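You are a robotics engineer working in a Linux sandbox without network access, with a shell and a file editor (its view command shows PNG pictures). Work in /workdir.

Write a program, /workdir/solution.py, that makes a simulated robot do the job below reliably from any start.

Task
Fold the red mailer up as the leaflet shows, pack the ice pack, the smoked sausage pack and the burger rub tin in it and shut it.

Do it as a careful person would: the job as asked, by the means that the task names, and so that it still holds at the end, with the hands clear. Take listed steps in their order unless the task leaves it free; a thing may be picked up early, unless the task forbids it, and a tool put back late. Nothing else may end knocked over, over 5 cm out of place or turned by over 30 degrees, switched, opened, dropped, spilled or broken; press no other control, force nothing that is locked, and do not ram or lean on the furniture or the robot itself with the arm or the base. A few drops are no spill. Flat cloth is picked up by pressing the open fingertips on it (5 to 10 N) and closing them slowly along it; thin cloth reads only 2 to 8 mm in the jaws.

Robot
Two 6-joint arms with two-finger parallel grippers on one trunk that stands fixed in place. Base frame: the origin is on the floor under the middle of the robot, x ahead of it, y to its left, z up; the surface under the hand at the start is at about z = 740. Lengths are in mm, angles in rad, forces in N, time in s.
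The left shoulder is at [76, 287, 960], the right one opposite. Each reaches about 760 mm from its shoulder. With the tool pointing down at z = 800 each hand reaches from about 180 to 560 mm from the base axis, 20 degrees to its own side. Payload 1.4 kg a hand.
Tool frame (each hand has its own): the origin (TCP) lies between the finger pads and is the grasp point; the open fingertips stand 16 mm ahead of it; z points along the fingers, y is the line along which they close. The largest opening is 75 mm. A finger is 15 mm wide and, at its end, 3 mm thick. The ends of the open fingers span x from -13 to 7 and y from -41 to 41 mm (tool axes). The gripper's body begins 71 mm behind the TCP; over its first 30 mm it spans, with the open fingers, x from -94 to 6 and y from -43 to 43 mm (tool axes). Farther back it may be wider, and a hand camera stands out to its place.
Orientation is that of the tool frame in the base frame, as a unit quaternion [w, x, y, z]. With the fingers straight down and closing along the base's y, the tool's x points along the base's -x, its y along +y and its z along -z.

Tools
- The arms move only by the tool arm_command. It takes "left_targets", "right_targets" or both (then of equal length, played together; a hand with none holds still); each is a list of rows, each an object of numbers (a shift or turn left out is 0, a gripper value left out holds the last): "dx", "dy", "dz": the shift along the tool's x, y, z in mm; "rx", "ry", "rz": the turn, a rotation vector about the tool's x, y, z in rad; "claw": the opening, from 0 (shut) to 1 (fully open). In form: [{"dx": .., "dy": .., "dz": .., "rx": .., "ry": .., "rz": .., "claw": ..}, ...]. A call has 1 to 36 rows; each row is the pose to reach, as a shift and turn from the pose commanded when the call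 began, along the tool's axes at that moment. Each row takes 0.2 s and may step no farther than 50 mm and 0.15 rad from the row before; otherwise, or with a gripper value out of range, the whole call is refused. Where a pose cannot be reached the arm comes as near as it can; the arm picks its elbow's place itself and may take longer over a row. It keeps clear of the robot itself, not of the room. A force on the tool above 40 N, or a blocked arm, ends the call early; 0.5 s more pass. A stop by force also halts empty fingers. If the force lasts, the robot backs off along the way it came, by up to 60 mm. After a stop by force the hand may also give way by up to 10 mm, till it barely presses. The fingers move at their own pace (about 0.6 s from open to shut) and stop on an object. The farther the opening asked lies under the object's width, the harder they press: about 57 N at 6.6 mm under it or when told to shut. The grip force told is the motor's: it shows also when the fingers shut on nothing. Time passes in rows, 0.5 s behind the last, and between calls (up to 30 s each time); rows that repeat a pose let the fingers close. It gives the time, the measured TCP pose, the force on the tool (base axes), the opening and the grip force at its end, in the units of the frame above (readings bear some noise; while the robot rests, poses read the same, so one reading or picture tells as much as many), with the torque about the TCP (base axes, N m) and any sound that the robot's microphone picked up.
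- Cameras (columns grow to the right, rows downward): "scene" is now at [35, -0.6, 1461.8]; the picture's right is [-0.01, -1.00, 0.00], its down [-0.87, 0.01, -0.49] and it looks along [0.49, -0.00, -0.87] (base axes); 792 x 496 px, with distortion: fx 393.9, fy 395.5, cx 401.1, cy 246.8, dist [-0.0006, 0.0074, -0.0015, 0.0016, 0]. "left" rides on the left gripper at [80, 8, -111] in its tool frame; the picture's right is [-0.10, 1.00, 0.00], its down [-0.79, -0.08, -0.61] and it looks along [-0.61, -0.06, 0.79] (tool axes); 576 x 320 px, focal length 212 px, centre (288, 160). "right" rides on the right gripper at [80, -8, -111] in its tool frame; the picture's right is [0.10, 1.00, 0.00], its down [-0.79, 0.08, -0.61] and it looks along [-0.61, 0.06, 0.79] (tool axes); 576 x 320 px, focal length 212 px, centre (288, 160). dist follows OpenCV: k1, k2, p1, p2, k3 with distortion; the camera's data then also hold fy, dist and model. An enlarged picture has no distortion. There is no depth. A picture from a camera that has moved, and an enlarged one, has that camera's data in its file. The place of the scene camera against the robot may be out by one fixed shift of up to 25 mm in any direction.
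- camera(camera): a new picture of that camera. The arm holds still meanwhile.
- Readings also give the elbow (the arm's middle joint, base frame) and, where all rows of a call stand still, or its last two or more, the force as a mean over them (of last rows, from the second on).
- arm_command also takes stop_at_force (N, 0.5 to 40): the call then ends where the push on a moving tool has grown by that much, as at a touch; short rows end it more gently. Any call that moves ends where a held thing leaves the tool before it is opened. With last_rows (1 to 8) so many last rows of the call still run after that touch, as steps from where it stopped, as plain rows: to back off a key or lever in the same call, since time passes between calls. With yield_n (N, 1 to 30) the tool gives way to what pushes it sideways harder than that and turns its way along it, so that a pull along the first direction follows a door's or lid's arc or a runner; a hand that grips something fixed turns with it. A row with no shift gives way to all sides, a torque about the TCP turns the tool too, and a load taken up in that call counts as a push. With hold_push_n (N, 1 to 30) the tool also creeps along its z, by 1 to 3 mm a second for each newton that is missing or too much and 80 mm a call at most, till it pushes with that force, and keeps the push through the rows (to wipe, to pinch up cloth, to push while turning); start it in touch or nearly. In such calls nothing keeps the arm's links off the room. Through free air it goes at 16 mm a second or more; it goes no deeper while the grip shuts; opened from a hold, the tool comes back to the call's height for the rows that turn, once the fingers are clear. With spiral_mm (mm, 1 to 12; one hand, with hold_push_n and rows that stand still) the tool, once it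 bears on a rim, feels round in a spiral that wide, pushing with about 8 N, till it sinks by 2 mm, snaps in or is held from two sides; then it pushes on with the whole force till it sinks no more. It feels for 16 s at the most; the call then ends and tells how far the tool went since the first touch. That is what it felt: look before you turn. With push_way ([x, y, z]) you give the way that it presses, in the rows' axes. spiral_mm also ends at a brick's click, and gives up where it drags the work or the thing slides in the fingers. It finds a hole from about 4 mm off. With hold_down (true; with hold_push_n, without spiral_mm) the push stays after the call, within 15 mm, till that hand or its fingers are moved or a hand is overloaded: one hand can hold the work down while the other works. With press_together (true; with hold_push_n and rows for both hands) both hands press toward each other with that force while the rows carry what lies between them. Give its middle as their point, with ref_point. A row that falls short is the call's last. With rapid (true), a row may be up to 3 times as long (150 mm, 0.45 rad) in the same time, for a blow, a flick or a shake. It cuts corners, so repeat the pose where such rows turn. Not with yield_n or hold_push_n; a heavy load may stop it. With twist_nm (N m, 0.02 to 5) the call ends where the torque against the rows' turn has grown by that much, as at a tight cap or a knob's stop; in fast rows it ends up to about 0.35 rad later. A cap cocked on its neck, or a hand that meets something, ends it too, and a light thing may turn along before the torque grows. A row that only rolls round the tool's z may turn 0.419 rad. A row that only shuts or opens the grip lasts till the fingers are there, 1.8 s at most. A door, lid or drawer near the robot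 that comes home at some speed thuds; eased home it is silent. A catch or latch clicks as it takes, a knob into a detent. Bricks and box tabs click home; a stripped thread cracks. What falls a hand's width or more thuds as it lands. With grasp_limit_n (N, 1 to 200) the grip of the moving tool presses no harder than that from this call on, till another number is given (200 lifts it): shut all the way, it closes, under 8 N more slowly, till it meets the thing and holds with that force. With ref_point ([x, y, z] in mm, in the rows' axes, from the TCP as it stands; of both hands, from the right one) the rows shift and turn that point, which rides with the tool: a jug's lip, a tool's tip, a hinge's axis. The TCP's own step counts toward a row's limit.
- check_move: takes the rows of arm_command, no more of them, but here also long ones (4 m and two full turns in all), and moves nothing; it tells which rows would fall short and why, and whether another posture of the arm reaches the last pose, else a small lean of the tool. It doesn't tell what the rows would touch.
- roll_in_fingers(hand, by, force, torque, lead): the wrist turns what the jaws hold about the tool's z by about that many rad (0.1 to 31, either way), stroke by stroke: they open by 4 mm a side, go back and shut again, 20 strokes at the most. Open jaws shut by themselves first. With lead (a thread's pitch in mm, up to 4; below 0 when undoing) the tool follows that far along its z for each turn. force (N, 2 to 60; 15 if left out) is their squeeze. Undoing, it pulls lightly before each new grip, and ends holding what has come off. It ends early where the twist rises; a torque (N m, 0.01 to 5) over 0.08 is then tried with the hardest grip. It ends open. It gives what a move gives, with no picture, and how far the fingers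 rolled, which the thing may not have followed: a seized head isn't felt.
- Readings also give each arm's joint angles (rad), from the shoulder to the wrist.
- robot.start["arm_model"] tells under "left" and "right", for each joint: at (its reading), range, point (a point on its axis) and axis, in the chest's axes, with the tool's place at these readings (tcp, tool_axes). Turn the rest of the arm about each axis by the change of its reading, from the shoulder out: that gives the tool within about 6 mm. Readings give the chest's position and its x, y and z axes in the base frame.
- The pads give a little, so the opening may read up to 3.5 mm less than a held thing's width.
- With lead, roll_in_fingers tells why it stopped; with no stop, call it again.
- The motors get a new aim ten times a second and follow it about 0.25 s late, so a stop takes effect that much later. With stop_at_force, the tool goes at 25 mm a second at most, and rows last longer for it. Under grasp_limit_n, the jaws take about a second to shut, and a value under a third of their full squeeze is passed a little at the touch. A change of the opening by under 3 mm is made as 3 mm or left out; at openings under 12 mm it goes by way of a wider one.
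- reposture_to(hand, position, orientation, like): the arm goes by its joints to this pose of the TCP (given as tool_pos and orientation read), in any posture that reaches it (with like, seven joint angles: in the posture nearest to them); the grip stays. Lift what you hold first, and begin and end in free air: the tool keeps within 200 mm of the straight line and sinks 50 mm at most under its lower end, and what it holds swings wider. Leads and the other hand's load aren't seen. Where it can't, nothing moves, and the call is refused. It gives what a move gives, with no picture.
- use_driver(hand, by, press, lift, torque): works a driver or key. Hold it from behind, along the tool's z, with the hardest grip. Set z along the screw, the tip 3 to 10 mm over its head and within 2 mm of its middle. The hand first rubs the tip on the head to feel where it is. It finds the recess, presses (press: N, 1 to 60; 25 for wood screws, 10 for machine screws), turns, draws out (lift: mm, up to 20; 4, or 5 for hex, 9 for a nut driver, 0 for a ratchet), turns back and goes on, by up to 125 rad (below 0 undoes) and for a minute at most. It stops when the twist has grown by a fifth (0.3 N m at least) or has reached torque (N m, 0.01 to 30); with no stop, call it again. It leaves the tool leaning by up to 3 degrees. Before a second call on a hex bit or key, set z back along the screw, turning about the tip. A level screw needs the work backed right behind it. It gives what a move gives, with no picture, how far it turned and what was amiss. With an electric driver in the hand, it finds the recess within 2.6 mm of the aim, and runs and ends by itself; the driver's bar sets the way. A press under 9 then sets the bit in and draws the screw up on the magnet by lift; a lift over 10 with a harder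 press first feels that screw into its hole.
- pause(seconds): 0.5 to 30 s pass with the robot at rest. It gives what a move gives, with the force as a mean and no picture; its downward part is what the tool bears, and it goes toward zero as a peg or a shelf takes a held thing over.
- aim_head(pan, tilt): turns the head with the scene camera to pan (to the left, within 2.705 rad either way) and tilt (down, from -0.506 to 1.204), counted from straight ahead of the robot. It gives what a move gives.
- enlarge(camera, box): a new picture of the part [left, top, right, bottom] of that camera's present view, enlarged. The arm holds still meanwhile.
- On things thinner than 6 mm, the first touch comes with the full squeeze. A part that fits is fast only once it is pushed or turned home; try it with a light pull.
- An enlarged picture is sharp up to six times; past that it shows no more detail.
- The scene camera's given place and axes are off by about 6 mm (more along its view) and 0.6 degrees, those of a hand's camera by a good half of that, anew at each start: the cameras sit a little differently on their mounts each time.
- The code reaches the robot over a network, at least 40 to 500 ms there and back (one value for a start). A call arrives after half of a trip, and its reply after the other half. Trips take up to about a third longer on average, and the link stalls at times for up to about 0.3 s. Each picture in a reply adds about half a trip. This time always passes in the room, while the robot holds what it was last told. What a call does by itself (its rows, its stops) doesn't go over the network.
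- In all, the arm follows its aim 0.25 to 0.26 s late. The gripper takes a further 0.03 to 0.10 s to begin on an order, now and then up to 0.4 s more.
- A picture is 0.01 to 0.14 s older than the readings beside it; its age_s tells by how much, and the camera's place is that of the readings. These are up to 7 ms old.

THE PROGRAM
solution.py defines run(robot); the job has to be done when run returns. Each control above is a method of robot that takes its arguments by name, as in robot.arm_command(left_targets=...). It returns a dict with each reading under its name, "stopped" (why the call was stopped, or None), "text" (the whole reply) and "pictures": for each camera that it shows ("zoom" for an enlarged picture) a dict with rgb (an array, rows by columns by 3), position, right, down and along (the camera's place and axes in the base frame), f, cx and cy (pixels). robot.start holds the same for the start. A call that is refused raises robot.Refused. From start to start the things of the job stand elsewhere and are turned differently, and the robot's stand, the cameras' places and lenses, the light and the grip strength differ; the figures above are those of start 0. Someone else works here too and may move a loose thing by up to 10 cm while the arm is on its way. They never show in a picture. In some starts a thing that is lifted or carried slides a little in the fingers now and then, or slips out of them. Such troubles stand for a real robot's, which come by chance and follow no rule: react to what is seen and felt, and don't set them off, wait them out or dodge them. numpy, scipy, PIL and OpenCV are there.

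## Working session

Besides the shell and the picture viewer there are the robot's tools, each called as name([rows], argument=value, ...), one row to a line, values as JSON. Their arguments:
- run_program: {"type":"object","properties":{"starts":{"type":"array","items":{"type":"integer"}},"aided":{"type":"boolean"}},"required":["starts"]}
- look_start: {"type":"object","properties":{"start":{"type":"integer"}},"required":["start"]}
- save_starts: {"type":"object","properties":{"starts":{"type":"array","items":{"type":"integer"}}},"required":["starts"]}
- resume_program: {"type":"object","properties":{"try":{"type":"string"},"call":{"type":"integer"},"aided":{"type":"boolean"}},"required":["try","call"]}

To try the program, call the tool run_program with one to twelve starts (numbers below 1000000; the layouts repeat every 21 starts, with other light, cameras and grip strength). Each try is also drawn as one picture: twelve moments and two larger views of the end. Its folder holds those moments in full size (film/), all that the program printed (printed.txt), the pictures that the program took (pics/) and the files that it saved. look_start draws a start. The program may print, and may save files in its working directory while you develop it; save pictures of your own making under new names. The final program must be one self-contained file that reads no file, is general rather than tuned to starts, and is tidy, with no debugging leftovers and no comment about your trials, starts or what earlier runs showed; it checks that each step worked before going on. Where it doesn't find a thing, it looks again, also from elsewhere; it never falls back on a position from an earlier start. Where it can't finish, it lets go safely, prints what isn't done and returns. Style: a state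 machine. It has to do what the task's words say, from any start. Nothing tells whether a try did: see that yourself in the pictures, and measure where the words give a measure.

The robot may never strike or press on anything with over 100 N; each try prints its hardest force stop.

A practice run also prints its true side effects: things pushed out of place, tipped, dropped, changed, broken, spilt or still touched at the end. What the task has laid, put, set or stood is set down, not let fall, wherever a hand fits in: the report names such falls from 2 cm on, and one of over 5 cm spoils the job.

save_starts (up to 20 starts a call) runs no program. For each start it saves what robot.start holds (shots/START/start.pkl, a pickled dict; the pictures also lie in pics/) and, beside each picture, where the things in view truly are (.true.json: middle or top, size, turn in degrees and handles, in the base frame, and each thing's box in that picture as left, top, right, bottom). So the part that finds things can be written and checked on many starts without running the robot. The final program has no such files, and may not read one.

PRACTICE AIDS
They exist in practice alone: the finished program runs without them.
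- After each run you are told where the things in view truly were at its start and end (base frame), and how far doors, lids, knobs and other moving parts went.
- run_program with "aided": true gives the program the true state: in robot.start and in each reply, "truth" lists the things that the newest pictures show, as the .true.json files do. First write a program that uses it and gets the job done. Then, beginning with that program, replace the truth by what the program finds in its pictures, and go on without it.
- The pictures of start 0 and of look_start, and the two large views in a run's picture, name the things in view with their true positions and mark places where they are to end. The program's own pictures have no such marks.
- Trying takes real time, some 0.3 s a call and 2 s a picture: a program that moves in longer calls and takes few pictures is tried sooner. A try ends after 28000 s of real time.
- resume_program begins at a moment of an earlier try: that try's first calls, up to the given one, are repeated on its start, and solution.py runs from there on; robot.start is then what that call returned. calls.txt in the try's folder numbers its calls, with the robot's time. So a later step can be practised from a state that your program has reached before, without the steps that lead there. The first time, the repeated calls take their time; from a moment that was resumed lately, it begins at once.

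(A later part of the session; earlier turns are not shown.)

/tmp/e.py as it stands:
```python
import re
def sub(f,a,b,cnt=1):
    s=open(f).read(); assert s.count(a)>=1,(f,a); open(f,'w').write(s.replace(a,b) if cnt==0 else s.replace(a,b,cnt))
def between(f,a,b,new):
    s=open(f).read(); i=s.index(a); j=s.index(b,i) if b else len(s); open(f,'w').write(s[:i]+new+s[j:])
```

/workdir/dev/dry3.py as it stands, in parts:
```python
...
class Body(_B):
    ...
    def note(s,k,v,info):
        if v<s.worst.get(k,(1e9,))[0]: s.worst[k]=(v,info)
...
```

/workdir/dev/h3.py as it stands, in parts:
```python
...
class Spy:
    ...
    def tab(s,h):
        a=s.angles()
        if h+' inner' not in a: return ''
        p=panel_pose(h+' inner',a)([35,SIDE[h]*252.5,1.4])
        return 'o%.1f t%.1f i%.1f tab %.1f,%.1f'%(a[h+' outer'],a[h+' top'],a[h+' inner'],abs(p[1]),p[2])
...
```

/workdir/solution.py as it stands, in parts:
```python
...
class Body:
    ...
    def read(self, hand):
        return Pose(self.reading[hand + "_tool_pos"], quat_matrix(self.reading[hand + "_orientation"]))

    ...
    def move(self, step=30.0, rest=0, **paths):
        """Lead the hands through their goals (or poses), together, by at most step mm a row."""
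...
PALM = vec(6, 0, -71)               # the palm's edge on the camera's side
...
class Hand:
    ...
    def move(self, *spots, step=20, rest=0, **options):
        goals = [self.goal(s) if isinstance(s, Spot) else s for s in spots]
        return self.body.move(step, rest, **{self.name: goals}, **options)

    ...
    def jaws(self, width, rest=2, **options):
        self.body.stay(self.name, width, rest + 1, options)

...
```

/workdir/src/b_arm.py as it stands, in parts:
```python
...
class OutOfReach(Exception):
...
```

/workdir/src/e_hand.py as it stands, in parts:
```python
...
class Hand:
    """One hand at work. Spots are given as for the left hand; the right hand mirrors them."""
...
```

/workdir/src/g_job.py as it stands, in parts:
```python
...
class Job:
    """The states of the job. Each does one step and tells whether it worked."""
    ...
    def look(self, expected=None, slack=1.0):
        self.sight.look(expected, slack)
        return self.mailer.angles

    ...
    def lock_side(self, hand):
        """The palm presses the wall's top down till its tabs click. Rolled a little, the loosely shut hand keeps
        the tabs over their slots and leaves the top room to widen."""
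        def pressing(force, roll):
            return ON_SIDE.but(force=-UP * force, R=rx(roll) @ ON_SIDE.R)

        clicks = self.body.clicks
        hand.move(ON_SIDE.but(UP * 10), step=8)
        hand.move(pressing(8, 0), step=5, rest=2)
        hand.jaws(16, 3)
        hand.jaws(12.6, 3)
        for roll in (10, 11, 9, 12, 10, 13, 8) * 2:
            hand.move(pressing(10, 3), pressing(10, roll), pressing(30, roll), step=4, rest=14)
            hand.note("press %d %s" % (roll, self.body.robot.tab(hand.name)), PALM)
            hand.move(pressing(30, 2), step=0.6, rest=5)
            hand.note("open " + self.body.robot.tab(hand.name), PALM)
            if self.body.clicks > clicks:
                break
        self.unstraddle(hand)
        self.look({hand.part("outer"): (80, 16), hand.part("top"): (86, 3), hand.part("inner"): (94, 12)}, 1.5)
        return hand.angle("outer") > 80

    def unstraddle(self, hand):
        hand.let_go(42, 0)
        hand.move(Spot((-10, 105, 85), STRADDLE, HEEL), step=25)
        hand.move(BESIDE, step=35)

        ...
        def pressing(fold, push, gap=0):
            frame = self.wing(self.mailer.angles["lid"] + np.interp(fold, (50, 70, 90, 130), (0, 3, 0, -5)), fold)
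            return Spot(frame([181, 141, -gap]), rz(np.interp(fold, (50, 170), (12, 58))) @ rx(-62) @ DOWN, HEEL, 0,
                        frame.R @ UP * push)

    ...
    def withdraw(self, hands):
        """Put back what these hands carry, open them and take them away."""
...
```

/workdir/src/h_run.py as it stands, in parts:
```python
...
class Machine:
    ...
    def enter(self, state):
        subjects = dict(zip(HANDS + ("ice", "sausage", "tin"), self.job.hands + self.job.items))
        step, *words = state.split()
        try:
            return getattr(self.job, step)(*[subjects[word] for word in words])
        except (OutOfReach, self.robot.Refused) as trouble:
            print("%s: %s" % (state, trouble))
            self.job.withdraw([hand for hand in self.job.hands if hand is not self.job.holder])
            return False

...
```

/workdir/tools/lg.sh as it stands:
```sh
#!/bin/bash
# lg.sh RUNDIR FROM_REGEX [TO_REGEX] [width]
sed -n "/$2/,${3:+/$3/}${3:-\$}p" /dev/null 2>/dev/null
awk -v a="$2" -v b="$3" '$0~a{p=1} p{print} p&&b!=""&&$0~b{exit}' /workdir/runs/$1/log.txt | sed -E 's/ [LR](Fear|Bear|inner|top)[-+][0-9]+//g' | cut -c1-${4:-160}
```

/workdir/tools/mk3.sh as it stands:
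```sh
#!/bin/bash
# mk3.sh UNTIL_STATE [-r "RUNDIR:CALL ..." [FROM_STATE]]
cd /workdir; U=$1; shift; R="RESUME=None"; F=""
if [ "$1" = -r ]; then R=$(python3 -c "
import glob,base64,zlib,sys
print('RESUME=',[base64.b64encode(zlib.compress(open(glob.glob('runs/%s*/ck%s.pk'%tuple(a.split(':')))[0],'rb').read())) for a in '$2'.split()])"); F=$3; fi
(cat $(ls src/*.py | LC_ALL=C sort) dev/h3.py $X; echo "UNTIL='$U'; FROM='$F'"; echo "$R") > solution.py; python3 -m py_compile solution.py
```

View /tmp/a.png

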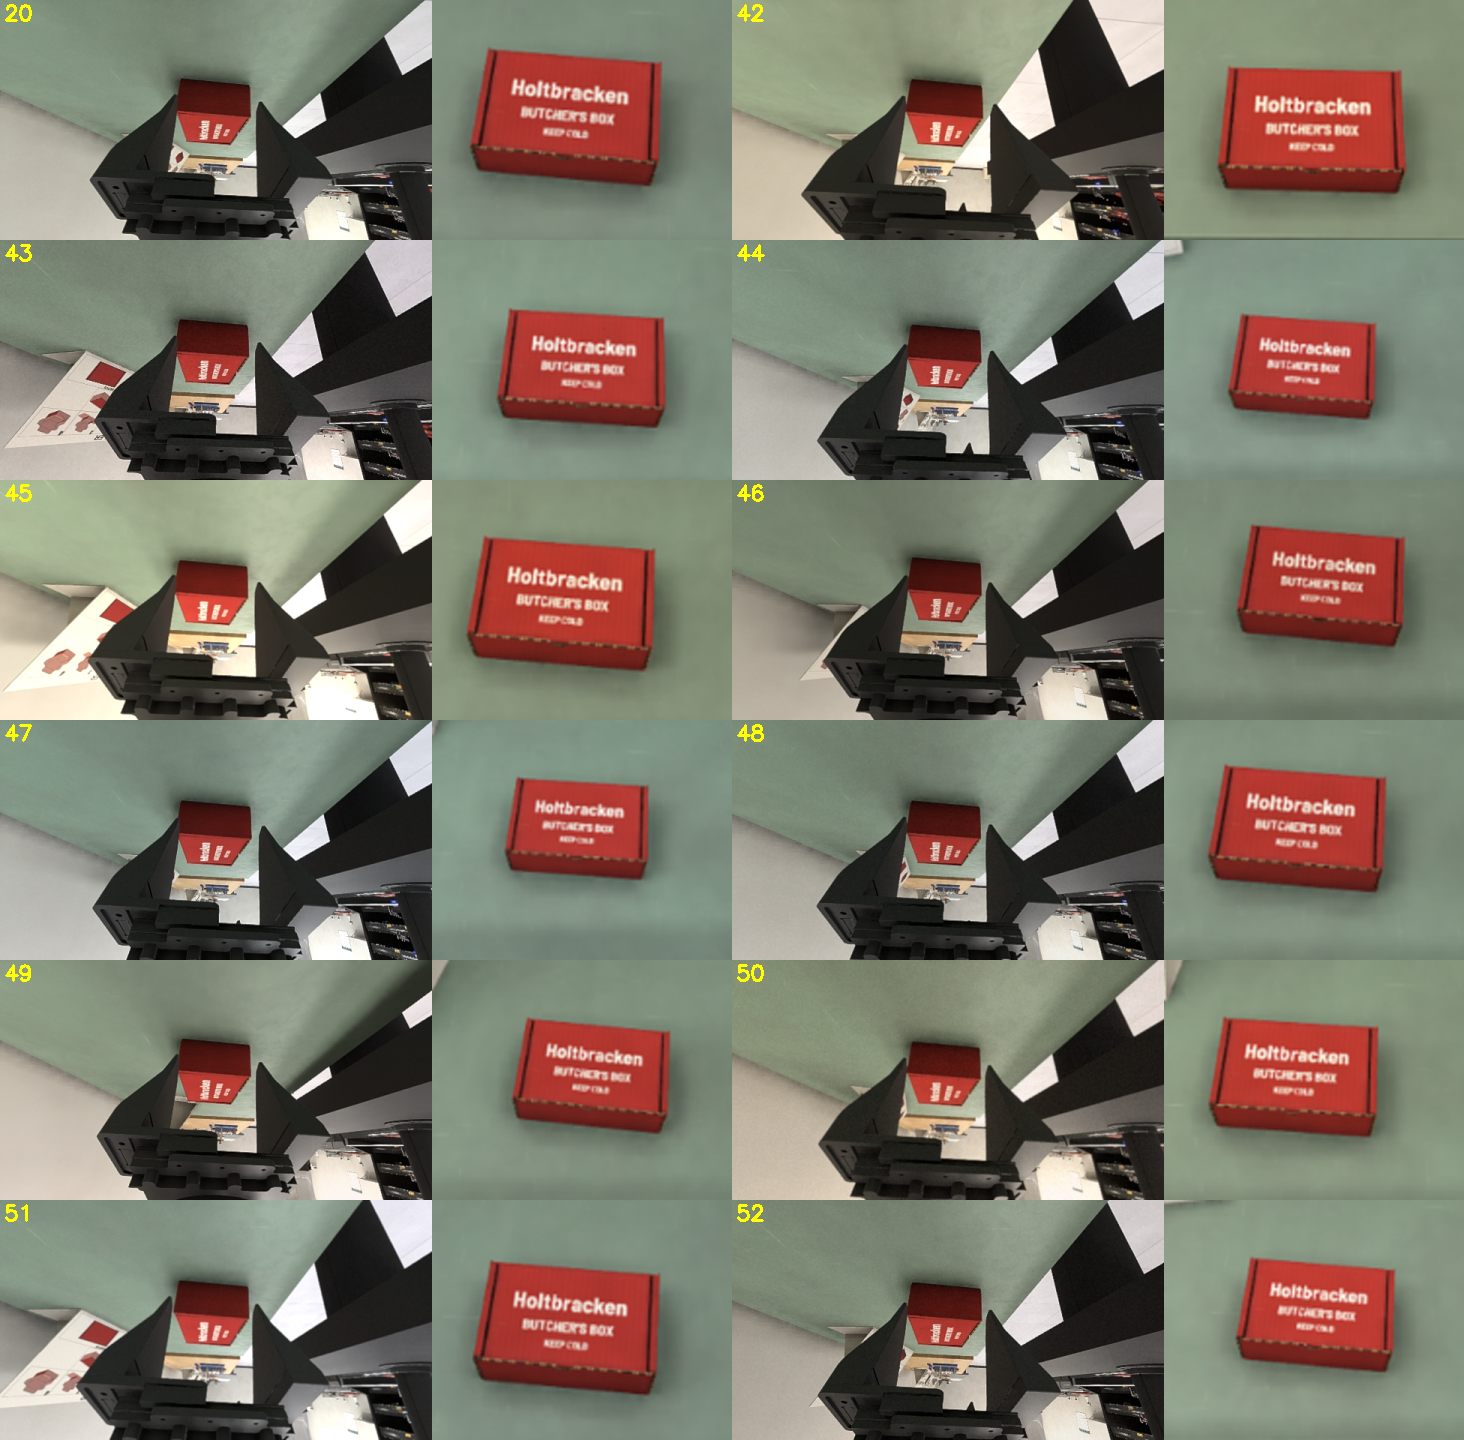

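```bash
cd /workdir; for s in 43 49 50 52 48; do echo == $s; awk '$1>=435 && $1<=640 {c=substr($4,1,1); if ($4=="check_move") next; if ($4=="reposture_to") c="R"; if ($4=="enlarge") c="\nLOOK" $1; if ($4=="arm_command") printf "%.0f ", $2-t; else printf "%s ", c; t=$2}' runs/072_start$s/calls.txt; echo; done; tools/lg.sh 067_start27 "== raise_side left" "== leave_sides" 170
```

```text
== 43
653 3 
LOOK438 3 2 3 3 3 5 3 2 2 4 3 1 2 2 2 
LOOK466 3 3 2 2 2 2 2 2 2 2 2 3 2 2 R R 2 3 2 4 R R 3 8 7 8 3 2 1 2 3 
LOOK520 3 2 2 2 2 2 2 2 2 1 2 3 1 
LOOK542 3 2 2 2 3 2 3 5 3 2 2 4 3 1 2 2 3 
LOOK574 3 3 2 2 2 2 2 2 2 2 2 R R 2 3 2 3 2 2 6 4 R R 2 8 3 2 1 2 3 
LOOK626 3 2 1 2 3 3 3 
LOOK639 
LOOK640 
== 49
590 2 2 2 2 2 6 4 R R 2 9 R R 2 7 2 R R 2 8 3 R R 2 1 2 1 2 3 
LOOK480 3 2 2 2 2 2 2 2 2 2 2 1 2 3 1 
LOOK506 3 2 2 2 3 5 3 2 2 4 3 1 2 2 2 
LOOK534 3 3 2 2 2 2 2 2 2 2 R R 2 2 2 R R 2 2 2 3 2 2 R R 2 2 6 4 R R 2 7 3 2 1 2 3 
LOOK598 2 2 1 2 3 3 3 
LOOK611 
LOOK612 c 3 2 c 2 2 2 4 2 4 4 2 2 2 2 
== 50
539 4 2 2 2 4 2 1 2 2 2 
LOOK454 3 3 2 2 2 2 2 2 2 R R 2 2 2 2 R R 2 2 2 2 2 2 4 R R 2 8 6 8 2 2 1 2 2 
LOOK514 3 1 2 2 2 2 2 2 2 1 2 2 1 
LOOK536 3 1 1 1 2 2 3 4 2 2 1 4 2 1 2 2 2 
LOOK568 3 3 2 2 2 2 2 2 2 2 R R 2 2 1 R R 2 2 2 2 1 R R 2 3 2 6 4 R R 2 7 2 2 1 2 2 
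LOOK632 2 2 1 2 2 
== 52
451 1 2 1 2 2 R R 1 2 1 6 6 6 4 R R 2 7 R R 2 6 6 2 1 R R 2 1 2 2 
LOOK487 2 1 2 2 2 2 1 2 2 1 2 2 1 
LOOK509 2 1 2 2 2 4 2 2 1 4 2 1 2 1 2 
LOOK537 3 2 2 1 1 1 1 2 2 2 R R 2 1 1 R R 1 2 1 1 2 2 R R 2 2 6 4 R R 1 7 2 1 1 2 2 
LOOK601 2 2 1 2 2 2 2 
LOOK614 
LOOK615 c c 3 1 c 2 1 1 3 1 3 1 1 
== 48
625 3 5 3 2 2 4 3 1 2 2 3 
LOOK456 3 3 2 2 2 2 2 2 2 2 2 R R 2 2 2 2 2 3 6 6 R R 2 6 7 4 R R 2 8 3 2 1 2 3 
LOOK518 3 2 2 2 2 2 2 2 2 2 1 2 3 1 
LOOK542 3 2 3 2 3 5 3 2 2 4 3 1 2 2 2 
LOOK570 3 3 2 2 2 2 2 2 2 2 R R 2 2 2 R R 2 3 2 2 2 2 6 8 R R 2 7 3 R R 2 9 2 3 2 1 2 3 
LOOK637 3 2 
== raise_side left ok call 559 t662 cpu1
563 l roll at 11,100,106 err -1,-1,-0 F 0,2,-0 w75/0 | Louter=77 Ltop=3 Linner=53
565 l roll at 9,77,95 err -3,-0,-2 F -1,2,0 w75/0 | Louter=88 Ltop=5 Linner=62
567 l roll at 7,73,79 err -5,6,-4 F 0,2,3 w74/0 | Louter=90 Ltop=9 Linner=78
569 l roll at 7,73,65 err -5,8,-4 F 3,-3,1 w75/0 | Ltop=11 Linner=99
571 l roll at 12,72,57 err -0,3,2 F -1,-1,3 w75/0 | Louter=80 Linner=111
573 l roll at 19,70,55 err 7,-4,10 F -2,2,6 w75/1 | 
575 l squeeze at 31,90,46 err 11,-13,14 F 0,-0,4 w52/1 | LFear=91 Louter=84 Ltop=8 Linner=118
577 l squeeze at 26,95,29 err 6,-9,7 F 1,-2,2 w40/1 | Louter=90 Linner=137
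579 l squeeze at 26,95,27 err 6,-9,9 F -1,-1,6 w28/4 | Ltop=14 Linner=139
  STOP 580  1 (left hand): LEFT
586 l squeeze at 27,98,27 err 7,-7,9 F 1,0,4 w20/4 | Ltop=32 Linner=131 Rtop=90 @391,3,1,3 t0
== roll_side left ok call 586 t689 cpu0
  STOP 592  2 (left hand): LEFT
  TEXT 600 heard: click, click
600 l press 10 o90.4 t80.3 i100.0 tab 101.8,1.1 at -38,101,68 err -6,-4,-4 F -3,0,27 w13/10 | Ltop=80 Linner=100 @393,3,1,3 t0
  STOP 602  9 (left hand): LEFT
608 l open o89.5 t86.9 i92.5 tab 100.6,0.4 at -37,101,68 err -5,-4,-4 F -1,-5,26 w11/0 | Ltop=87 Linner=92 @395,1,1,3 t0
== lock_side left ok call 608 t721 cpu0
617 look d0.1,0.4,-0.2 ag1.00 | 
== leave_side left ok call 617 t730 cpu0
630 look d0.5,0.1,-0.6 ag1.00 | 
== leave_sides ok call 630 t744 cpu0
```

```bash
cd /workdir; cat > /tmp/ed.py <<'E'
exec(open('/tmp/e.py').read())
g='src/g_job.py'
sub(g,'''            if self.body.clicks > clicks:
                break
        self.unstraddle(hand)
''','''            if self.body.clicks > clicks:
                break
        hand.move(pressing(8, 0), step=5, rest=1)
        hand.jaws(17, 3)
        hand.move(pressing(22, 0), step=5, rest=5)
        hand.note("seat " + self.body.robot.tab(hand.name), PALM)
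        self.unstraddle(hand)
''')
sub(g,'''the tabs over their slots and leaves the top room to widen."""''','''the tabs over their slots and leaves the top room to widen. A last, level press seats the wall."""''')
E
python3 /tmp/ed.py; tools/mk3.sh "pack ice"; cat tools/lg.sh; tail -2 solution.py
```

```text
#!/bin/bash
# lg.sh RUNDIR FROM_REGEX [TO_REGEX] [width]
sed -n "/$2/,${3:+/$3/}${3:-\$}p" /dev/null 2>/dev/null
awk -v a="$2" -v b="$3" '$0~a{p=1} p{print} p&&b!=""&&$0~b{exit}' /workdir/runs/$1/log.txt | sed -E 's/ [LR](Fear|Bear|inner|top)[-+][0-9]+//g' | cut -c1-${4:-160}
UNTIL='pack ice'; FROM=''
RESUME=None
```

run_program(starts=[43,48,49,50,52], aided=true)

```text
start 43: the program ran to its end; ended at 979 s after 659 calls; force stops 0; side effects: none; picture: runs/073_start43/film.png
truly, at the start (base frame, mm): red mailer middle [455.0, -21.0, 741.0], turned -142.0 degrees; ice pack middle [525.0, -356.0, 749.0], turned 113.0 degrees; red mailer inside top [458.0, -24.0, 743.0], turned -142.0 degrees; smoked sausage pack middle [434.0, 336.0, 749.0], turned -175.0 degrees; burger rub tin middle [376.0, -396.0, 749.0], turned -42.0 degrees; red mailer front wall middle [394.0, 58.0, 741.0], turned to 0.0 degrees (shut 90.0, open 0.0); red mailer right front ear middle [288.0, -26.0, 741.0], turned to -0.0 degrees (shut 90.0, open 0.0); red mailer left front ear middle [501.0, 140.0, 741.0], turned to -0.0 degrees (shut 90.0, open 0.0); red mailer right outer wall middle [343.0, -109.0, 741.0], turned to 0.0 degrees (shut 90.0, open 0.0); red mailer right wall top middle [313.0, -131.0, 741.0], turned to 0.0 degrees (shut 90.0, open 0.0); red mailer left outer wall middle [568.0, 66.0, 741.0], turned to 0.0 degrees (shut 90.0,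 open 0.0); red mailer right inner wall middle [284.0, -154.0, 741.0], turned to 0.0 degrees (shut 90.0, open 0.0); red mailer left wall top middle [597.0, 89.0, 741.0], turned to 0.0 degrees (shut 90.0, open 0.0); red mailer back wall middle [517.0, -101.0, 741.0], turned to -0.0 degrees (shut 90.0, open 0.0); red mailer right back ear middle [410.0, -182.0, 741.0], turned to 0.0 degrees (shut 90.0, open 0.0); red mailer left inner wall middle [626.0, 112.0, 741.0], turned to 0.0 degrees (shut 90.0, open 0.0)
truly, at the end (base frame, mm): red mailer middle [387.0, -6.0, 741.0], turned -85.0 degrees; ice pack middle [525.0, -399.0, 749.0], turned 169.0 degrees; red mailer inside top [391.0, -6.0, 743.0], turned -85.0 degrees; smoked sausage pack middle [393.0, 380.0, 749.0], turned -167.0 degrees; burger rub tin middle [376.0, -396.0, 749.0], turned -42.0 degrees; red mailer left lid wing middle [445.0, 122.0, 876.0], turned to 0.0 degrees (shut 90.0, open 0.0)
truly, parts that move: red mailer front wall turns from 90 (shut) to 0 (open) degrees: 0 at the start, 0 to 113.8 on the way, 89.5 at the end; red mailer right front ear turns from 90 (shut) to 0 (open) degrees: -0 at the start, -0 to 168 on the way, 89.6 at the end; red mailer left front ear turns from 90 (shut) to 0 (open) degrees: -0 at the start, -0 to 170.2 on the way, 89.6 at the end; red mailer right outer wall turns from 90 (shut) to 0 (open) degrees: 0 at the start, 0 to 90.5 on the way, 89.6 at the end; red mailer right wall top turns from 90 (shut) to 0 (open) degrees: 0 at the start, -1.2 to 92.9 on the way, 91.5 at the end; red mailer left outer wall turns from 90 (shut) to 0 (open) degrees: 0 at the start, 0 to 90.4 on the way, 89.6 at the end; red mailer right inner wall turns from 90 (shut)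 to 0 (open) degrees: 0 at the start, 0 to 138.5 on the way, 87.9 at the end; red mailer left wall top turns from 90 (shut) to 0 (open) degrees: 0 at the start, -0.7 to 94.2 on the way, 93.6 at the end

start 48: the program ran to its end; ended at 941 s after 652 calls; force stops 0; side effects: none; picture: runs/073_start48/film.png
truly, at the start (base frame, mm): red mailer middle [393.0, 57.0, 741.0], turned -93.0 degrees; ice pack middle [406.0, -319.0, 749.0], turned 164.0 degrees; red mailer inside top [397.0, 57.0, 743.0], turned -93.0 degrees; smoked sausage pack middle [303.0, 396.0, 749.0], turned 46.0 degrees; burger rub tin middle [539.0, -230.0, 749.0], turned 97.0 degrees; red mailer left outer wall middle [400.0, 199.0, 741.0], turned to 0.0 degrees (shut 90.0, open 0.0); red mailer left wall top middle [401.0, 237.0, 741.0], turned to 0.0 degrees (shut 90.0, open 0.0); red mailer right front ear middle [288.0, -73.0, 741.0], turned to -0.0 degrees (shut 90.0, open 0.0); red mailer left inner wall middle [403.0, 273.0, 741.0], turned to 0.0 degrees (shut 90.0, open 0.0); red mailer right wall top middle [385.0, -123.0, 741.0], turned to 0.0 degrees (shut 90.0, open 0.0); red mailer right inner wall middle [383.0, -160.0, 741.0], turned to 0.0 degrees (shut 90.0, open 0.0); red mailer left front ear middle [300.0, 196.0, 741.0], turned to -0.0 degrees (shut 90.0, open 0.0); red mailer right outer wall middle [386.0, -86.0, 741.0], turned to 0.0 degrees (shut 90.0, open 0.0); red mailer left back ear middle [498.0, 187.0, 741.0], turned to 0.0 degrees (shut 90.0, open 0.0); red mailer front wall middle [293.0, 61.0, 741.0], turned to 0.0 degrees (shut 90.0, open 0.0); red mailer right back ear middle [486.0, -83.0, 741.0], turned to 0.0 degrees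 (shut 90.0, open 0.0)
truly, at the end (base frame, mm): red mailer middle [393.0, -7.0, 741.0], turned -87.0 degrees; ice pack middle [397.0, -376.0, 749.0], turned 166.0 degrees; red mailer inside top [397.0, -6.0, 743.0], turned -87.0 degrees; smoked sausage pack middle [303.0, 396.0, 749.0], turned 46.0 degrees; burger rub tin middle [541.0, -335.0, 749.0], turned -2.0 degrees; red mailer right lid wing middle [470.0, -125.0, 876.0], turned to -2.1 degrees (shut 90.0, open 0.0); red mailer left lid wing middle [455.0, 120.0, 876.0], turned to 0.1 degrees (shut 90.0, open 0.0)
truly, parts that move: red mailer left outer wall turns from 90 (shut) to 0 (open) degrees: 0 at the start, 0 to 90.4 on the way, 89.6 at the end; red mailer left wall top turns from 90 (shut) to 0 (open) degrees: 0 at the start, -0.9 to 92.4 on the way, 92.3 at the end; red mailer right front ear turns from 90 (shut) to 0 (open) degrees: -0 at the start, -0 to 172 on the way, 89.6 at the end; red mailer left inner wall turns from 90 (shut) to 0 (open) degrees: 0 at the start, 0 to 138.3 on the way, 87.1 at the end; red mailer right wall top turns from 90 (shut) to 0 (open) degrees: 0 at the start, -0.8 to 92.3 on the way, 91 at the end; red mailer right inner wall turns from 90 (shut) to 0 (open) degrees: 0 at the start, 0 to 138.6 on the way, 88.4 at the end; red mailer left front ear turns from 90 (shut) to 0 (open) degrees: -0 at the start, -0 to 165 on the way, 89.6 at the end; red mailer right outer wall turns from 90 (shut) to 0 (open) degrees: 0 at the start, 0 to 90.6 on the way, 89.6 at the end

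start 49: the program ran to its end; ended at 834 s after 608 calls; force stops 0; side effects: none; picture: runs/073_start49/film.png
truly, at the start (base frame, mm): red mailer middle [395.0, 51.0, 741.0], turned -86.0 degrees; ice pack middle [435.0, -265.0, 749.0], turned 174.0 degrees; red mailer inside top [399.0, 51.0, 743.0], turned -86.0 degrees; smoked sausage pack middle [345.0, 481.0, 749.0], turned 136.0 degrees; burger rub tin middle [295.0, -374.0, 749.0], turned 124.0 degrees; red mailer left outer wall middle [385.0, 193.0, 741.0], turned to 0.0 degrees (shut 90.0, open 0.0); red mailer left wall top middle [382.0, 231.0, 741.0], turned to 0.0 degrees (shut 90.0, open 0.0); red mailer left front ear middle [286.0, 179.0, 741.0], turned to -0.0 degrees (shut 90.0, open 0.0); red mailer left inner wall middle [379.0, 267.0, 741.0], turned to 0.0 degrees (shut 90.0, open 0.0); red mailer left back ear middle [484.0, 193.0, 741.0], turned to 0.0 degrees (shut 90.0, open 0.0); red mailer front wall middle [295.0, 44.0, 741.0], turned to 0.0 degrees (shut 90.0, open 0.0); red mailer right front ear middle [305.0, -90.0, 741.0], turned to -0.0 degrees (shut 90.0, open 0.0); red mailer back wall middle [495.0, 58.0, 741.0], turned to -0.0 degrees (shut 90.0, open 0.0); red mailer right inner wall middle [410.0, -165.0, 741.0], turned to 0.0 degrees (shut 90.0, open 0.0); red mailer right wall top middle [407.0, -128.0, 741.0], turned to 0.0 degrees (shut 90.0, open 0.0); red mailer right outer wall middle [405.0, -91.0, 741.0], turned to 0.0 degrees (shut 90.0, open 0.0)
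truly, at the end (base frame, mm): red mailer middle [400.0, -5.0, 741.0], turned -88.0 degrees; ice pack middle [424.0, -399.0, 749.0], turned 164.0 degrees; red mailer inside top [404.0, -5.0, 743.0], turned -88.0 degrees; smoked sausage pack middle [345.0, 481.0, 749.0], turned 136.0 degrees; burger rub tin middle [295.0, -374.0, 749.0], turned 124.0 degrees; leaflet middle [620.0, 483.0, 873.0], turned -107.0 degrees; red mailer left lid wing middle [464.0, 120.0, 876.0], turned to 0.0 degrees (shut 90.0, open 0.0); red mailer right lid wing middle [474.0, -125.0, 876.0], turned to -2.1 degrees (shut 90.0, open 0.0)
truly, parts that move: red mailer left outer wall turns from 90 (shut) to 0 (open) degrees: 0 at the start, 0 to 90.4 on the way, 89.6 at the end; red mailer left wall top turns from 90 (shut) to 0 (open) degrees: 0 at the start, -0.9 to 89.7 on the way, 88.7 at the end; red mailer left front ear turns from 90 (shut) to 0 (open) degrees: -0 at the start, -0 to 170.3 on the way, 89.6 at the end; red mailer left inner wall turns from 90 (shut) to 0 (open) degrees: 0 at the start, 0 to 139.6 on the way, 90.7 at the end; red mailer left back ear turns from 90 (shut) to 0 (open) degrees: 0 at the start, 0 to 159.9 on the way, 89.6 at the end; red mailer front wall turns from 90 (shut) to 0 (open) degrees: 0 at the start, 0 to 113.3 on the way, 90.6 at the end; red mailer right front ear turns from 90 (shut) to 0 (open) degrees: -0 at the start, -0 to 170.3 on the way, 89.6 at the end; red mailer back wall turns from 90 (shut) to 0 (open) degrees: -0 at the start, -0.1 to 114.7 on the way, 89.4 at the end

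start 50: the program ran to its end; ended at 836 s after 658 calls; force stops 0; side effects: none; picture: runs/073_start50/film.png
truly, at the start (base frame, mm): red mailer middle [308.0, 8.0, 741.0], turned -82.0 degrees; ice pack middle [498.0, -438.0, 749.0], turned 142.0 degrees; red mailer inside top [312.0, 8.0, 743.0], turned -82.0 degrees; smoked sausage pack middle [370.0, 338.0, 749.0], turned 155.0 degrees; burger rub tin middle [463.0, -264.0, 749.0], turned -174.0 degrees; red mailer front wall middle [208.0, -5.0, 741.0], turned to 0.0 degrees (shut 90.0, open 0.0); red mailer left outer wall middle [289.0, 149.0, 741.0], turned to 0.0 degrees (shut 90.0, open 0.0); red mailer left front ear middle [192.0, 129.0, 741.0], turned to -0.0 degrees (shut 90.0, open 0.0); red mailer right wall top middle [331.0, -170.0, 741.0], turned to 0.0 degrees (shut 90.0, open 0.0); red mailer right outer wall middle [326.0, -133.0, 741.0], turned to 0.0 degrees (shut 90.0, open 0.0); red mailer left wall top middle [284.0, 186.0, 741.0], turned to 0.0 degrees (shut 90.0, open 0.0); red mailer right inner wall middle [336.0, -207.0, 741.0], turned to 0.0 degrees (shut 90.0, open 0.0); red mailer right front ear middle [227.0, -139.0, 741.0], turned to -0.0 degrees (shut 90.0, open 0.0); red mailer back wall middle [408.0, 21.0, 741.0], turned to -0.0 degrees (shut 90.0, open 0.0); red mailer left back ear middle [388.0, 155.0, 741.0], turned to 0.0 degrees (shut 90.0, open 0.0); red mailer left inner wall middle [279.0, 223.0, 741.0], turned to 0.0 degrees (shut 90.0, open 0.0)
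truly, at the end (base frame, mm): red mailer middle [400.0, -4.0, 741.0], turned -86.0 degrees; ice pack middle [498.0, -438.0, 749.0], turned 142.0 degrees; red mailer inside top [404.0, -3.0, 743.0], turned -86.0 degrees; smoked sausage pack middle [394.0, 374.0, 749.0], turned -167.0 degrees; burger rub tin middle [376.0, -381.0, 749.0], turned 167.0 degrees; red mailer left lid wing middle [459.0, 124.0, 876.0], turned to 0.1 degrees (shut 90.0, open 0.0)
truly, parts that move: red mailer front wall turns from 90 (shut) to 0 (open) degrees: 0 at the start, 0 to 114.2 on the way, 89.4 at the end; red mailer left outer wall turns from 90 (shut) to 0 (open) degrees: 0 at the start, 0 to 90.4 on the way, 89.6 at the end; red mailer left front ear turns from 90 (shut) to 0 (open) degrees: -0 at the start, -0 to 164.2 on the way, 89.6 at the end; red mailer right wall top turns from 90 (shut) to 0 (open) degrees: 0 at the start, -1.2 to 91.6 on the way, 90.1 at the end; red mailer right outer wall turns from 90 (shut) to 0 (open) degrees: 0 at the start, -0.1 to 90.4 on the way, 89.6 at the end; red mailer left wall top turns from 90 (shut) to 0 (open) degrees: 0 at the start, -0.5 to 93.5 on the way, 93.4 at the end; red mailer right inner wall turns from 90 (shut) to 0 (open) degrees: 0 at the start, 0 to 139.9 on the way, 89.3 at the end; red mailer right front ear turns from 90 (shut) to 0 (open) degrees: -0 at the start, -0 to 172 on the way, 89.6 at the end

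start 52: the program ran to its end; ended at 659 s after 616 calls; force stops 1, the hardest at 42 N; side effects: none; picture: runs/073_start52/film.png
truly, at the start (base frame, mm): red mailer middle [329.0, -82.0, 741.0], turned -89.0 degrees; ice pack middle [650.0, -300.0, 749.0], turned 130.0 degrees; red mailer inside top [333.0, -81.0, 743.0], turned -89.0 degrees; smoked sausage pack middle [461.0, 356.0, 749.0], turned 138.0 degrees; burger rub tin middle [326.0, -415.0, 749.0], turned -67.0 degrees; red mailer left outer wall middle [326.0, 61.0, 741.0], turned to 0.0 degrees (shut 90.0, open 0.0); red mailer right outer wall middle [331.0, -224.0, 741.0], turned to 0.0 degrees (shut 90.0, open 0.0); red mailer left wall top middle [326.0, 98.0, 741.0], turned to 0.0 degrees (shut 90.0, open 0.0); red mailer right wall top middle [332.0, -261.0, 741.0], turned to 0.0 degrees (shut 90.0, open 0.0); red mailer right inner wall middle [332.0, -298.0, 741.0], turned to 0.0 degrees (shut 90.0, open 0.0); red mailer left inner wall middle [325.0, 135.0, 741.0], turned to 0.0 degrees (shut 90.0, open 0.0); red mailer right back ear middle [430.0, -215.0, 741.0], turned to 0.0 degrees (shut 90.0, open 0.0); red mailer left back ear middle [426.0, 55.0, 741.0], turned to 0.0 degrees (shut 90.0, open 0.0); red mailer left front ear middle [227.0, 52.0, 741.0], turned to -0.0 degrees (shut 90.0, open 0.0); red mailer right front ear middle [232.0, -218.0, 741.0], turned to -0.0 degrees (shut 90.0, open 0.0); red mailer back wall middle [429.0, -80.0, 741.0], turned to -0.0 degrees (shut 90.0, open 0.0)
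truly, at the end (base frame, mm): red mailer middle [403.0, 4.0, 741.0], turned -88.0 degrees; ice pack middle [650.0, -300.0, 749.0], turned 130.0 degrees; red mailer inside top [407.0, 5.0, 743.0], turned -88.0 degrees; smoked sausage pack middle [398.0, 379.0, 749.0], turned -167.0 degrees; burger rub tin middle [326.0, -415.0, 749.0], turned -67.0 degrees; red mailer left lid wing middle [469.0, 129.0, 876.0], turned to 0.0 degrees (shut 90.0, open 0.0)
truly, parts that move: red mailer left outer wall turns from 90 (shut) to 0 (open) degrees: 0 at the start, 0 to 90.4 on the way, 89.6 at the end; red mailer right outer wall turns from 90 (shut) to 0 (open) degrees: 0 at the start, 0 to 90.5 on the way, 89.6 at the end; red mailer left wall top turns from 90 (shut) to 0 (open) degrees: 0 at the start, -0.5 to 91.3 on the way, 90.4 at the end; red mailer right wall top turns from 90 (shut) to 0 (open) degrees: 0 at the start, -0.4 to 92.6 on the way, 91.3 at the end; red mailer right inner wall turns from 90 (shut) to 0 (open) degrees: 0 at the start, 0 to 139.1 on the way, 88.1 at the end; red mailer left inner wall turns from 90 (shut) to 0 (open) degrees: 0 at the start, 0 to 138.9 on the way, 89 at the end; red mailer right back ear turns from 90 (shut) to 0 (open) degrees: 0 at the start, 0 to 153.6 on the way, 89.6 at the end; red mailer left back ear turns from 90 (shut) to 0 (open) degrees: 0 at the start, 0 to 160.7 on the way, 89.6 at the end
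```

```bash
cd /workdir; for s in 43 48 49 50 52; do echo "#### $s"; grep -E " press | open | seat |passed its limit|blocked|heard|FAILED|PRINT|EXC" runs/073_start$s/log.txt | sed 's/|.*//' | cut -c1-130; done
```

```text
#### 43
  STOP 505  24 (right hand): the arm was blocked; the commanded pose is now the measured one
509 r press 10 o90.4 t57.9 i120.6 tab 100.5,3.6 at -28,95,81 err 0,-0,0 F 1,-1,0 w11/3 
511 r open o89.8 t69.7 i108.8 tab 99.9,2.4 at -33,101,72 err -1,-4,0 F -1,-4,28 w13/0 
  TEXT 513 heard: click, click
513 r press 11 o89.6 t88.0 i92.3 tab 101.7,0.3 at -32,99,71 err -0,-6,-1 F -2,-1,29 w13/1 
515 r open o89.6 t92.9 i86.4 tab 100.4,-0.3 at -32,101,70 err -0,-4,-2 F 0,-5,27 w13/0 
520 r seat o89.6 t92.9 i86.4 tab 100.4,-0.3 at -30,102,74 err 2,-3,2 F -1,-2,21 w16/0 
624 l press 10 o90.4 t68.7 i110.2 tab 100.4,2.5 at -39,103,72 err -7,-2,0 F -5,5,33 w14/15 
  TEXT 626 heard: click, click
632 l open o89.6 t94.2 i85.7 tab 101.2,-0.5 at -38,104,70 err -6,-1,-2 F -3,-5,30 w12/0 
637 l seat o89.6 t93.6 i85.8 tab 100.6,-0.4 at -35,101,74 err -3,-3,2 F -3,-2,23 w17/0 
#### 48
  STOP 486  24 (right hand): the arm was blocked; the commanded pose is now the measured one
490 r press 10 o90.0 t65.7 i112.5 tab 99.7,2.9 at -25,98,80 err 0,-1,1 F 0,0,0 w12/1 
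492 r open o89.8 t70.1 i107.7 tab 99.1,2.4 at -29,104,72 err 3,-1,0 F 1,-2,26 w12/0 
494 r press 11 o90.4 t68.7 i110.1 tab 100.3,2.5 at -30,100,72 err 2,-4,0 F 0,1,26 w13/11 
  TEXT 496 heard: click, click
502 r open o89.6 t92.3 i87.8 tab 101.4,-0.2 at -30,103,70 err 2,-1,-2 F 3,-5,25 w12/0 
507 r seat o89.6 t92.1 i87.3 tab 100.6,-0.2 at -28,102,74 err 4,-2,2 F 1,-0,23 w17/0 
  TEXT 617 heard: click, click
617 l press 10 o90.4 t81.0 i99.4 tab 101.9,1.0 at -40,102,68 err -8,-3,-4 F -4,-0,28 w14/12 
625 l open o89.6 t92.4 i87.1 tab 100.7,-0.2 at -39,101,68 err -7,-4,-4 F -3,-6,26 w11/0 
630 l seat o89.6 t92.3 i87.1 tab 100.6,-0.2 at -36,100,72 err -4,-4,0 F -3,-2,22 w17/0 
#### 49
452 r press 10 o90.4 t68.6 i111.4 tab 101.8,2.5 at -38,100,68 err -6,-5,-4 F -5,5,28 w10/38 
454 r open o89.8 t69.9 i107.8 tab 98.9,2.5 at -37,102,68 err -5,-2,-4 F -0,-7,26 w12/0 
456 r press 11 o90.3 t73.2 i106.9 tab 101.7,2.0 at -37,100,67 err -5,-4,-5 F -3,-1,26 w14/5 
  TEXT 458 heard: click, click
  STOP 464  31 (right hand): the arm was blocked; the commanded pose is now the measured one
468 r open o89.7 t81.4 i97.9 tab 100.5,1.1 at -29,98,78 err 0,-0,1 F 1,0,1 w13/0 
473 r seat o89.6 t81.4 i97.9 tab 100.5,1.1 at -33,101,71 err -1,-4,-1 F -0,-3,18 w17/0 
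  TEXT 573 heard: click, click
573 l press 10 o90.4 t80.0 i100.3 tab 101.8,1.2 at -40,102,68 err -8,-3,-4 F -4,1,28 w14/9 
581 l open o89.6 t88.8 i91.6 tab 101.8,0.2 at -38,102,68 err -6,-3,-4 F -1,-5,24 w12/0 
586 l seat o89.6 t89.6 i90.6 tab 101.5,0.1 at -36,102,71 err -4,-3,-1 F -1,-3,19 w17/0 
#### 50
494 r press 10 o90.4 t59.7 i119.9 tab 101.7,3.4 at -37,102,72 err -5,-3,-0 F -7,4,32 w11/38 
496 r open o89.8 t67.0 i109.5 tab 97.6,2.9 at -36,104,71 err -4,-1,-1 F -2,-5,27 w13/0 
  STOP 498  26 (right hand): the arm was blocked; the commanded pose is now the measured one
502 r press 11 o90.3 t57.9 i119.0 tab 98.6,3.7 at -25,94,81 err 0,-0,0 F -1,-0,0 w13/1 
504 r open o89.8 t69.6 i107.4 tab 98.1,2.5 at -30,101,71 err 2,-4,-1 F 3,-5,26 w12/0 
506 r press 9 o90.2 t69.0 i109.6 tab 100.1,2.5 at -31,99,71 err 1,-6,-1 F 1,0,25 w13/4 
514 r open o89.7 t70.0 i107.8 tab 99.1,2.5 at -30,101,71 err 2,-3,-1 F 1,-4,25 w12/0 
  TEXT 516 heard: click, click
516 r press 12 o89.9 t80.6 i99.7 tab 101.8,1.1 at -30,98,70 err 2,-7,-2 F 1,-2,25 w13/3 
518 r open o89.5 t84.5 i94.9 tab 100.6,0.7 at -29,101,71 err 3,-4,-1 F 2,-6,23 w12/0 
523 r seat o89.6 t84.7 i94.8 tab 100.7,0.7 at -28,100,73 err 4,-4,1 F 2,-3,20 w17/0 
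  TEXT 623 heard: click, click
623 l press 10 o90.4 t81.8 i98.5 tab 101.7,0.9 at -40,105,70 err -8,1,-2 F -4,2,29 w14/12 
631 l open o89.6 t93.5 i86.0 tab 100.7,-0.4 at -38,107,68 err -6,2,-4 F -1,-5,28 w11/0 
636 l seat o89.6 t93.4 i86.0 tab 100.6,-0.4 at -35,104,72 err -3,-0,0 F -5,-3,22 w17/0 
#### 52
457 r press 10 o90.4 t64.7 i115.2 tab 101.8,2.9 at -35,101,71 err -3,-3,-1 F -6,5,31 w11/38 
459 r open o89.8 t69.9 i107.7 tab 98.8,2.5 at -35,104,71 err -3,-1,-1 F -3,-2,29 w13/0 
  STOP 461  14 (right hand): the force on the tool passed its limit at 42 N (the readings are from after the stop); the commanded 
465 r press 11 o90.3 t60.0 i118.1 tab 99.9,3.4 at -25,94,82 err 0,-1,0 F -0,-0,0 w12/2 
467 r open o89.8 t69.6 i108.2 tab 99.1,2.5 at -31,100,72 err 1,-5,-0 F 4,-5,24 w11/0 
469 r press 9 o90.3 t68.7 i110.0 tab 100.2,2.5 at -30,98,72 err 2,-7,0 F 2,-1,24 w13/6 
471 r open o89.8 t69.6 i109.1 tab 100.2,2.5 at -31,101,71 err 1,-4,-1 F 1,-5,24 w11/0 
  TEXT 473 heard: click, click
473 r press 12 o90.4 t81.8 i98.5 tab 101.7,0.9 at -31,98,70 err 1,-7,-2 F 0,-0,24 w13/7 
482 r open o89.5 t92.4 i87.0 tab 100.6,-0.2 at -32,101,70 err 0,-4,-2 F 1,-5,25 w11/0 
487 r seat o89.6 t92.4 i87.0 tab 100.6,-0.2 at -30,102,73 err 2,-3,1 F 1,-2,18 w16/0 
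  TEXT 587 heard: click, click
587 l press 10 o90.4 t80.2 i100.1 tab 101.8,1.1 at -39,103,69 err -7,-2,-3 F -3,2,29 w12/13 
589 l open o89.6 t90.9 i89.5 tab 101.8,-0.1 at -39,104,67 err -7,-1,-5 F -1,-5,26 w13/0 
594 l seat o89.6 t90.9 i89.0 tab 101.2,-0.1 at -36,103,72 err -4,-2,-0 F -3,-3,24 w17/0 
```

```bash
cd /workdir; cat > /tmp/ed.py <<'E'
exec(open('/tmp/e.py').read())
sub('src/g_job.py','hand.move(pressing(22, 0), step=5, rest=5)','hand.move(pressing(28, 0), step=5, rest=8)')
sub('src/h_run.py','except (OutOfReach, self.robot.Refused) as trouble:','except (OutOfReach, ValueError, self.robot.Refused) as trouble:')
E
python3 /tmp/ed.py; grep "^==" runs/073_start49/log.txt | awk '{print $2,$3,$(NF-2)}' | tr '\n' ';'
cat > dev/x_fault.py <<'E'
_mv=Hand.move; _cnt=[0]
def _move(s,*a,**k):
    if s.load:
        _cnt[0]+=1
        if _cnt[0]==4: raise OutOfReach('injected')
    return _mv(s,*a,**k)
Hand.move=_move
def _giveup(s,h):
    s.withdraw(s.hands); s.look(); [x.note('withdrawn') for x in s.hands]; return True
Job.fold_tuck=lambda s: _giveup(s,None)
E
```

```text
survey ok 81;clear ok 123;square ok 137;lift_front ok 175;grip_front ok 193;crease_back ok 213;stand_front ok 225;front_ear right 235;raise_back ok 251;back_ear right 261;lift_side right 282;change_hands ok 305;back_ear left 315;front_ear left 325;lift_side left 346;centre ok 352;clamp ok 380;flatten_wing right 387;raise_side right 417;roll_side right 438;lock_side right 482;hold_side right 494;unclamp left 504;raise_side left 532;roll_side left 559;lock_side left 595;leave_sides ok 608;
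```

```bash
cd /workdir; X=dev/x_fault.py tools/mk3.sh press_tuck -r "073_start49:438"; tail -c 300 solution.py | head -c 100; echo
```

```text
CsTChFxeq9SKhsxndMGtWb34ijB2VPnrIOfu1L97vwcM+2OWJ4g96H/4T4crTL/xn7n8zljxZceDNf/1s8SfCt/+YPw5SheslOxX
```

resume_program(try="runs/073_start49", call=438, aided=true)

```text
start 49: the program ran to its end; ended at 1043 s after 339 calls; force stops 0; side effects: none; picture: runs/074_start49/film.png
truly, at the start (base frame, mm): red mailer middle [395.0, 51.0, 741.0], turned -86.0 degrees; ice pack middle [435.0, -265.0, 749.0], turned 174.0 degrees; red mailer inside top [399.0, 51.0, 743.0], turned -86.0 degrees; smoked sausage pack middle [345.0, 481.0, 749.0], turned 136.0 degrees; burger rub tin middle [295.0, -374.0, 749.0], turned 124.0 degrees; red mailer left outer wall middle [385.0, 193.0, 741.0], turned to 0.0 degrees (shut 90.0, open 0.0); red mailer left wall top middle [382.0, 231.0, 741.0], turned to 0.0 degrees (shut 90.0, open 0.0); red mailer left front ear middle [286.0, 179.0, 741.0], turned to -0.0 degrees (shut 90.0, open 0.0); red mailer left inner wall middle [379.0, 267.0, 741.0], turned to 0.0 degrees (shut 90.0, open 0.0); red mailer left back ear middle [484.0, 193.0, 741.0], turned to 0.0 degrees (shut 90.0, open 0.0); red mailer front wall middle [295.0, 44.0, 741.0], turned to 0.0 degrees (shut 90.0, open 0.0); red mailer right front ear middle [305.0, -90.0, 741.0], turned to -0.0 degrees (shut 90.0, open 0.0); red mailer back wall middle [495.0, 58.0, 741.0], turned to -0.0 degrees (shut 90.0, open 0.0); red mailer right inner wall middle [410.0, -165.0, 741.0], turned to 0.0 degrees (shut 90.0, open 0.0); red mailer right wall top middle [407.0, -128.0, 741.0], turned to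 0.0 degrees (shut 90.0, open 0.0); red mailer right outer wall middle [405.0, -91.0, 741.0], turned to 0.0 degrees (shut 90.0, open 0.0)
truly, at the end (base frame, mm): red mailer middle [399.0, -4.0, 741.0], turned -88.0 degrees; ice pack middle [400.0, -11.0, 752.0], turned -87.0 degrees; red mailer inside top [403.0, -4.0, 743.0], turned -88.0 degrees; smoked sausage pack middle [393.0, -9.0, 770.0], turned 92.0 degrees; burger rub tin middle [387.0, -17.0, 788.0], turned -88.0 degrees; leaflet middle [620.0, 483.0, 873.0], turned -107.0 degrees; red mailer left lid wing middle [462.0, 121.0, 876.0], turned to 0.0 degrees (shut 90.0, open 0.0)
truly, parts that move: red mailer left outer wall turns from 90 (shut) to 0 (open) degrees: 0 at the start, 0 to 90.4 on the way, 89.6 at the end; red mailer left wall top turns from 90 (shut) to 0 (open) degrees: 0 at the start, -0.6 to 87.9 on the way, 86.9 at the end; red mailer left front ear turns from 90 (shut) to 0 (open) degrees: -0 at the start, -0 to 170.3 on the way, 89.6 at the end; red mailer left inner wall turns from 90 (shut) to 0 (open) degrees: 0 at the start, 0 to 138.5 on the way, 92.5 at the end; red mailer left back ear turns from 90 (shut) to 0 (open) degrees: 0 at the start, 0 to 159.9 on the way, 89.6 at the end; red mailer front wall turns from 90 (shut) to 0 (open) degrees: 0 at the start, 0 to 113.3 on the way, 89.8 at the end; red mailer right front ear turns from 90 (shut) to 0 (open) degrees: -0 at the start, -0 to 170.3 on the way, 89.6 at the end; red mailer back wall turns from 90 (shut) to 0 (open) degrees: -0 at the start, -0.1 to 114.7 on the way, 89.5 at the end
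```

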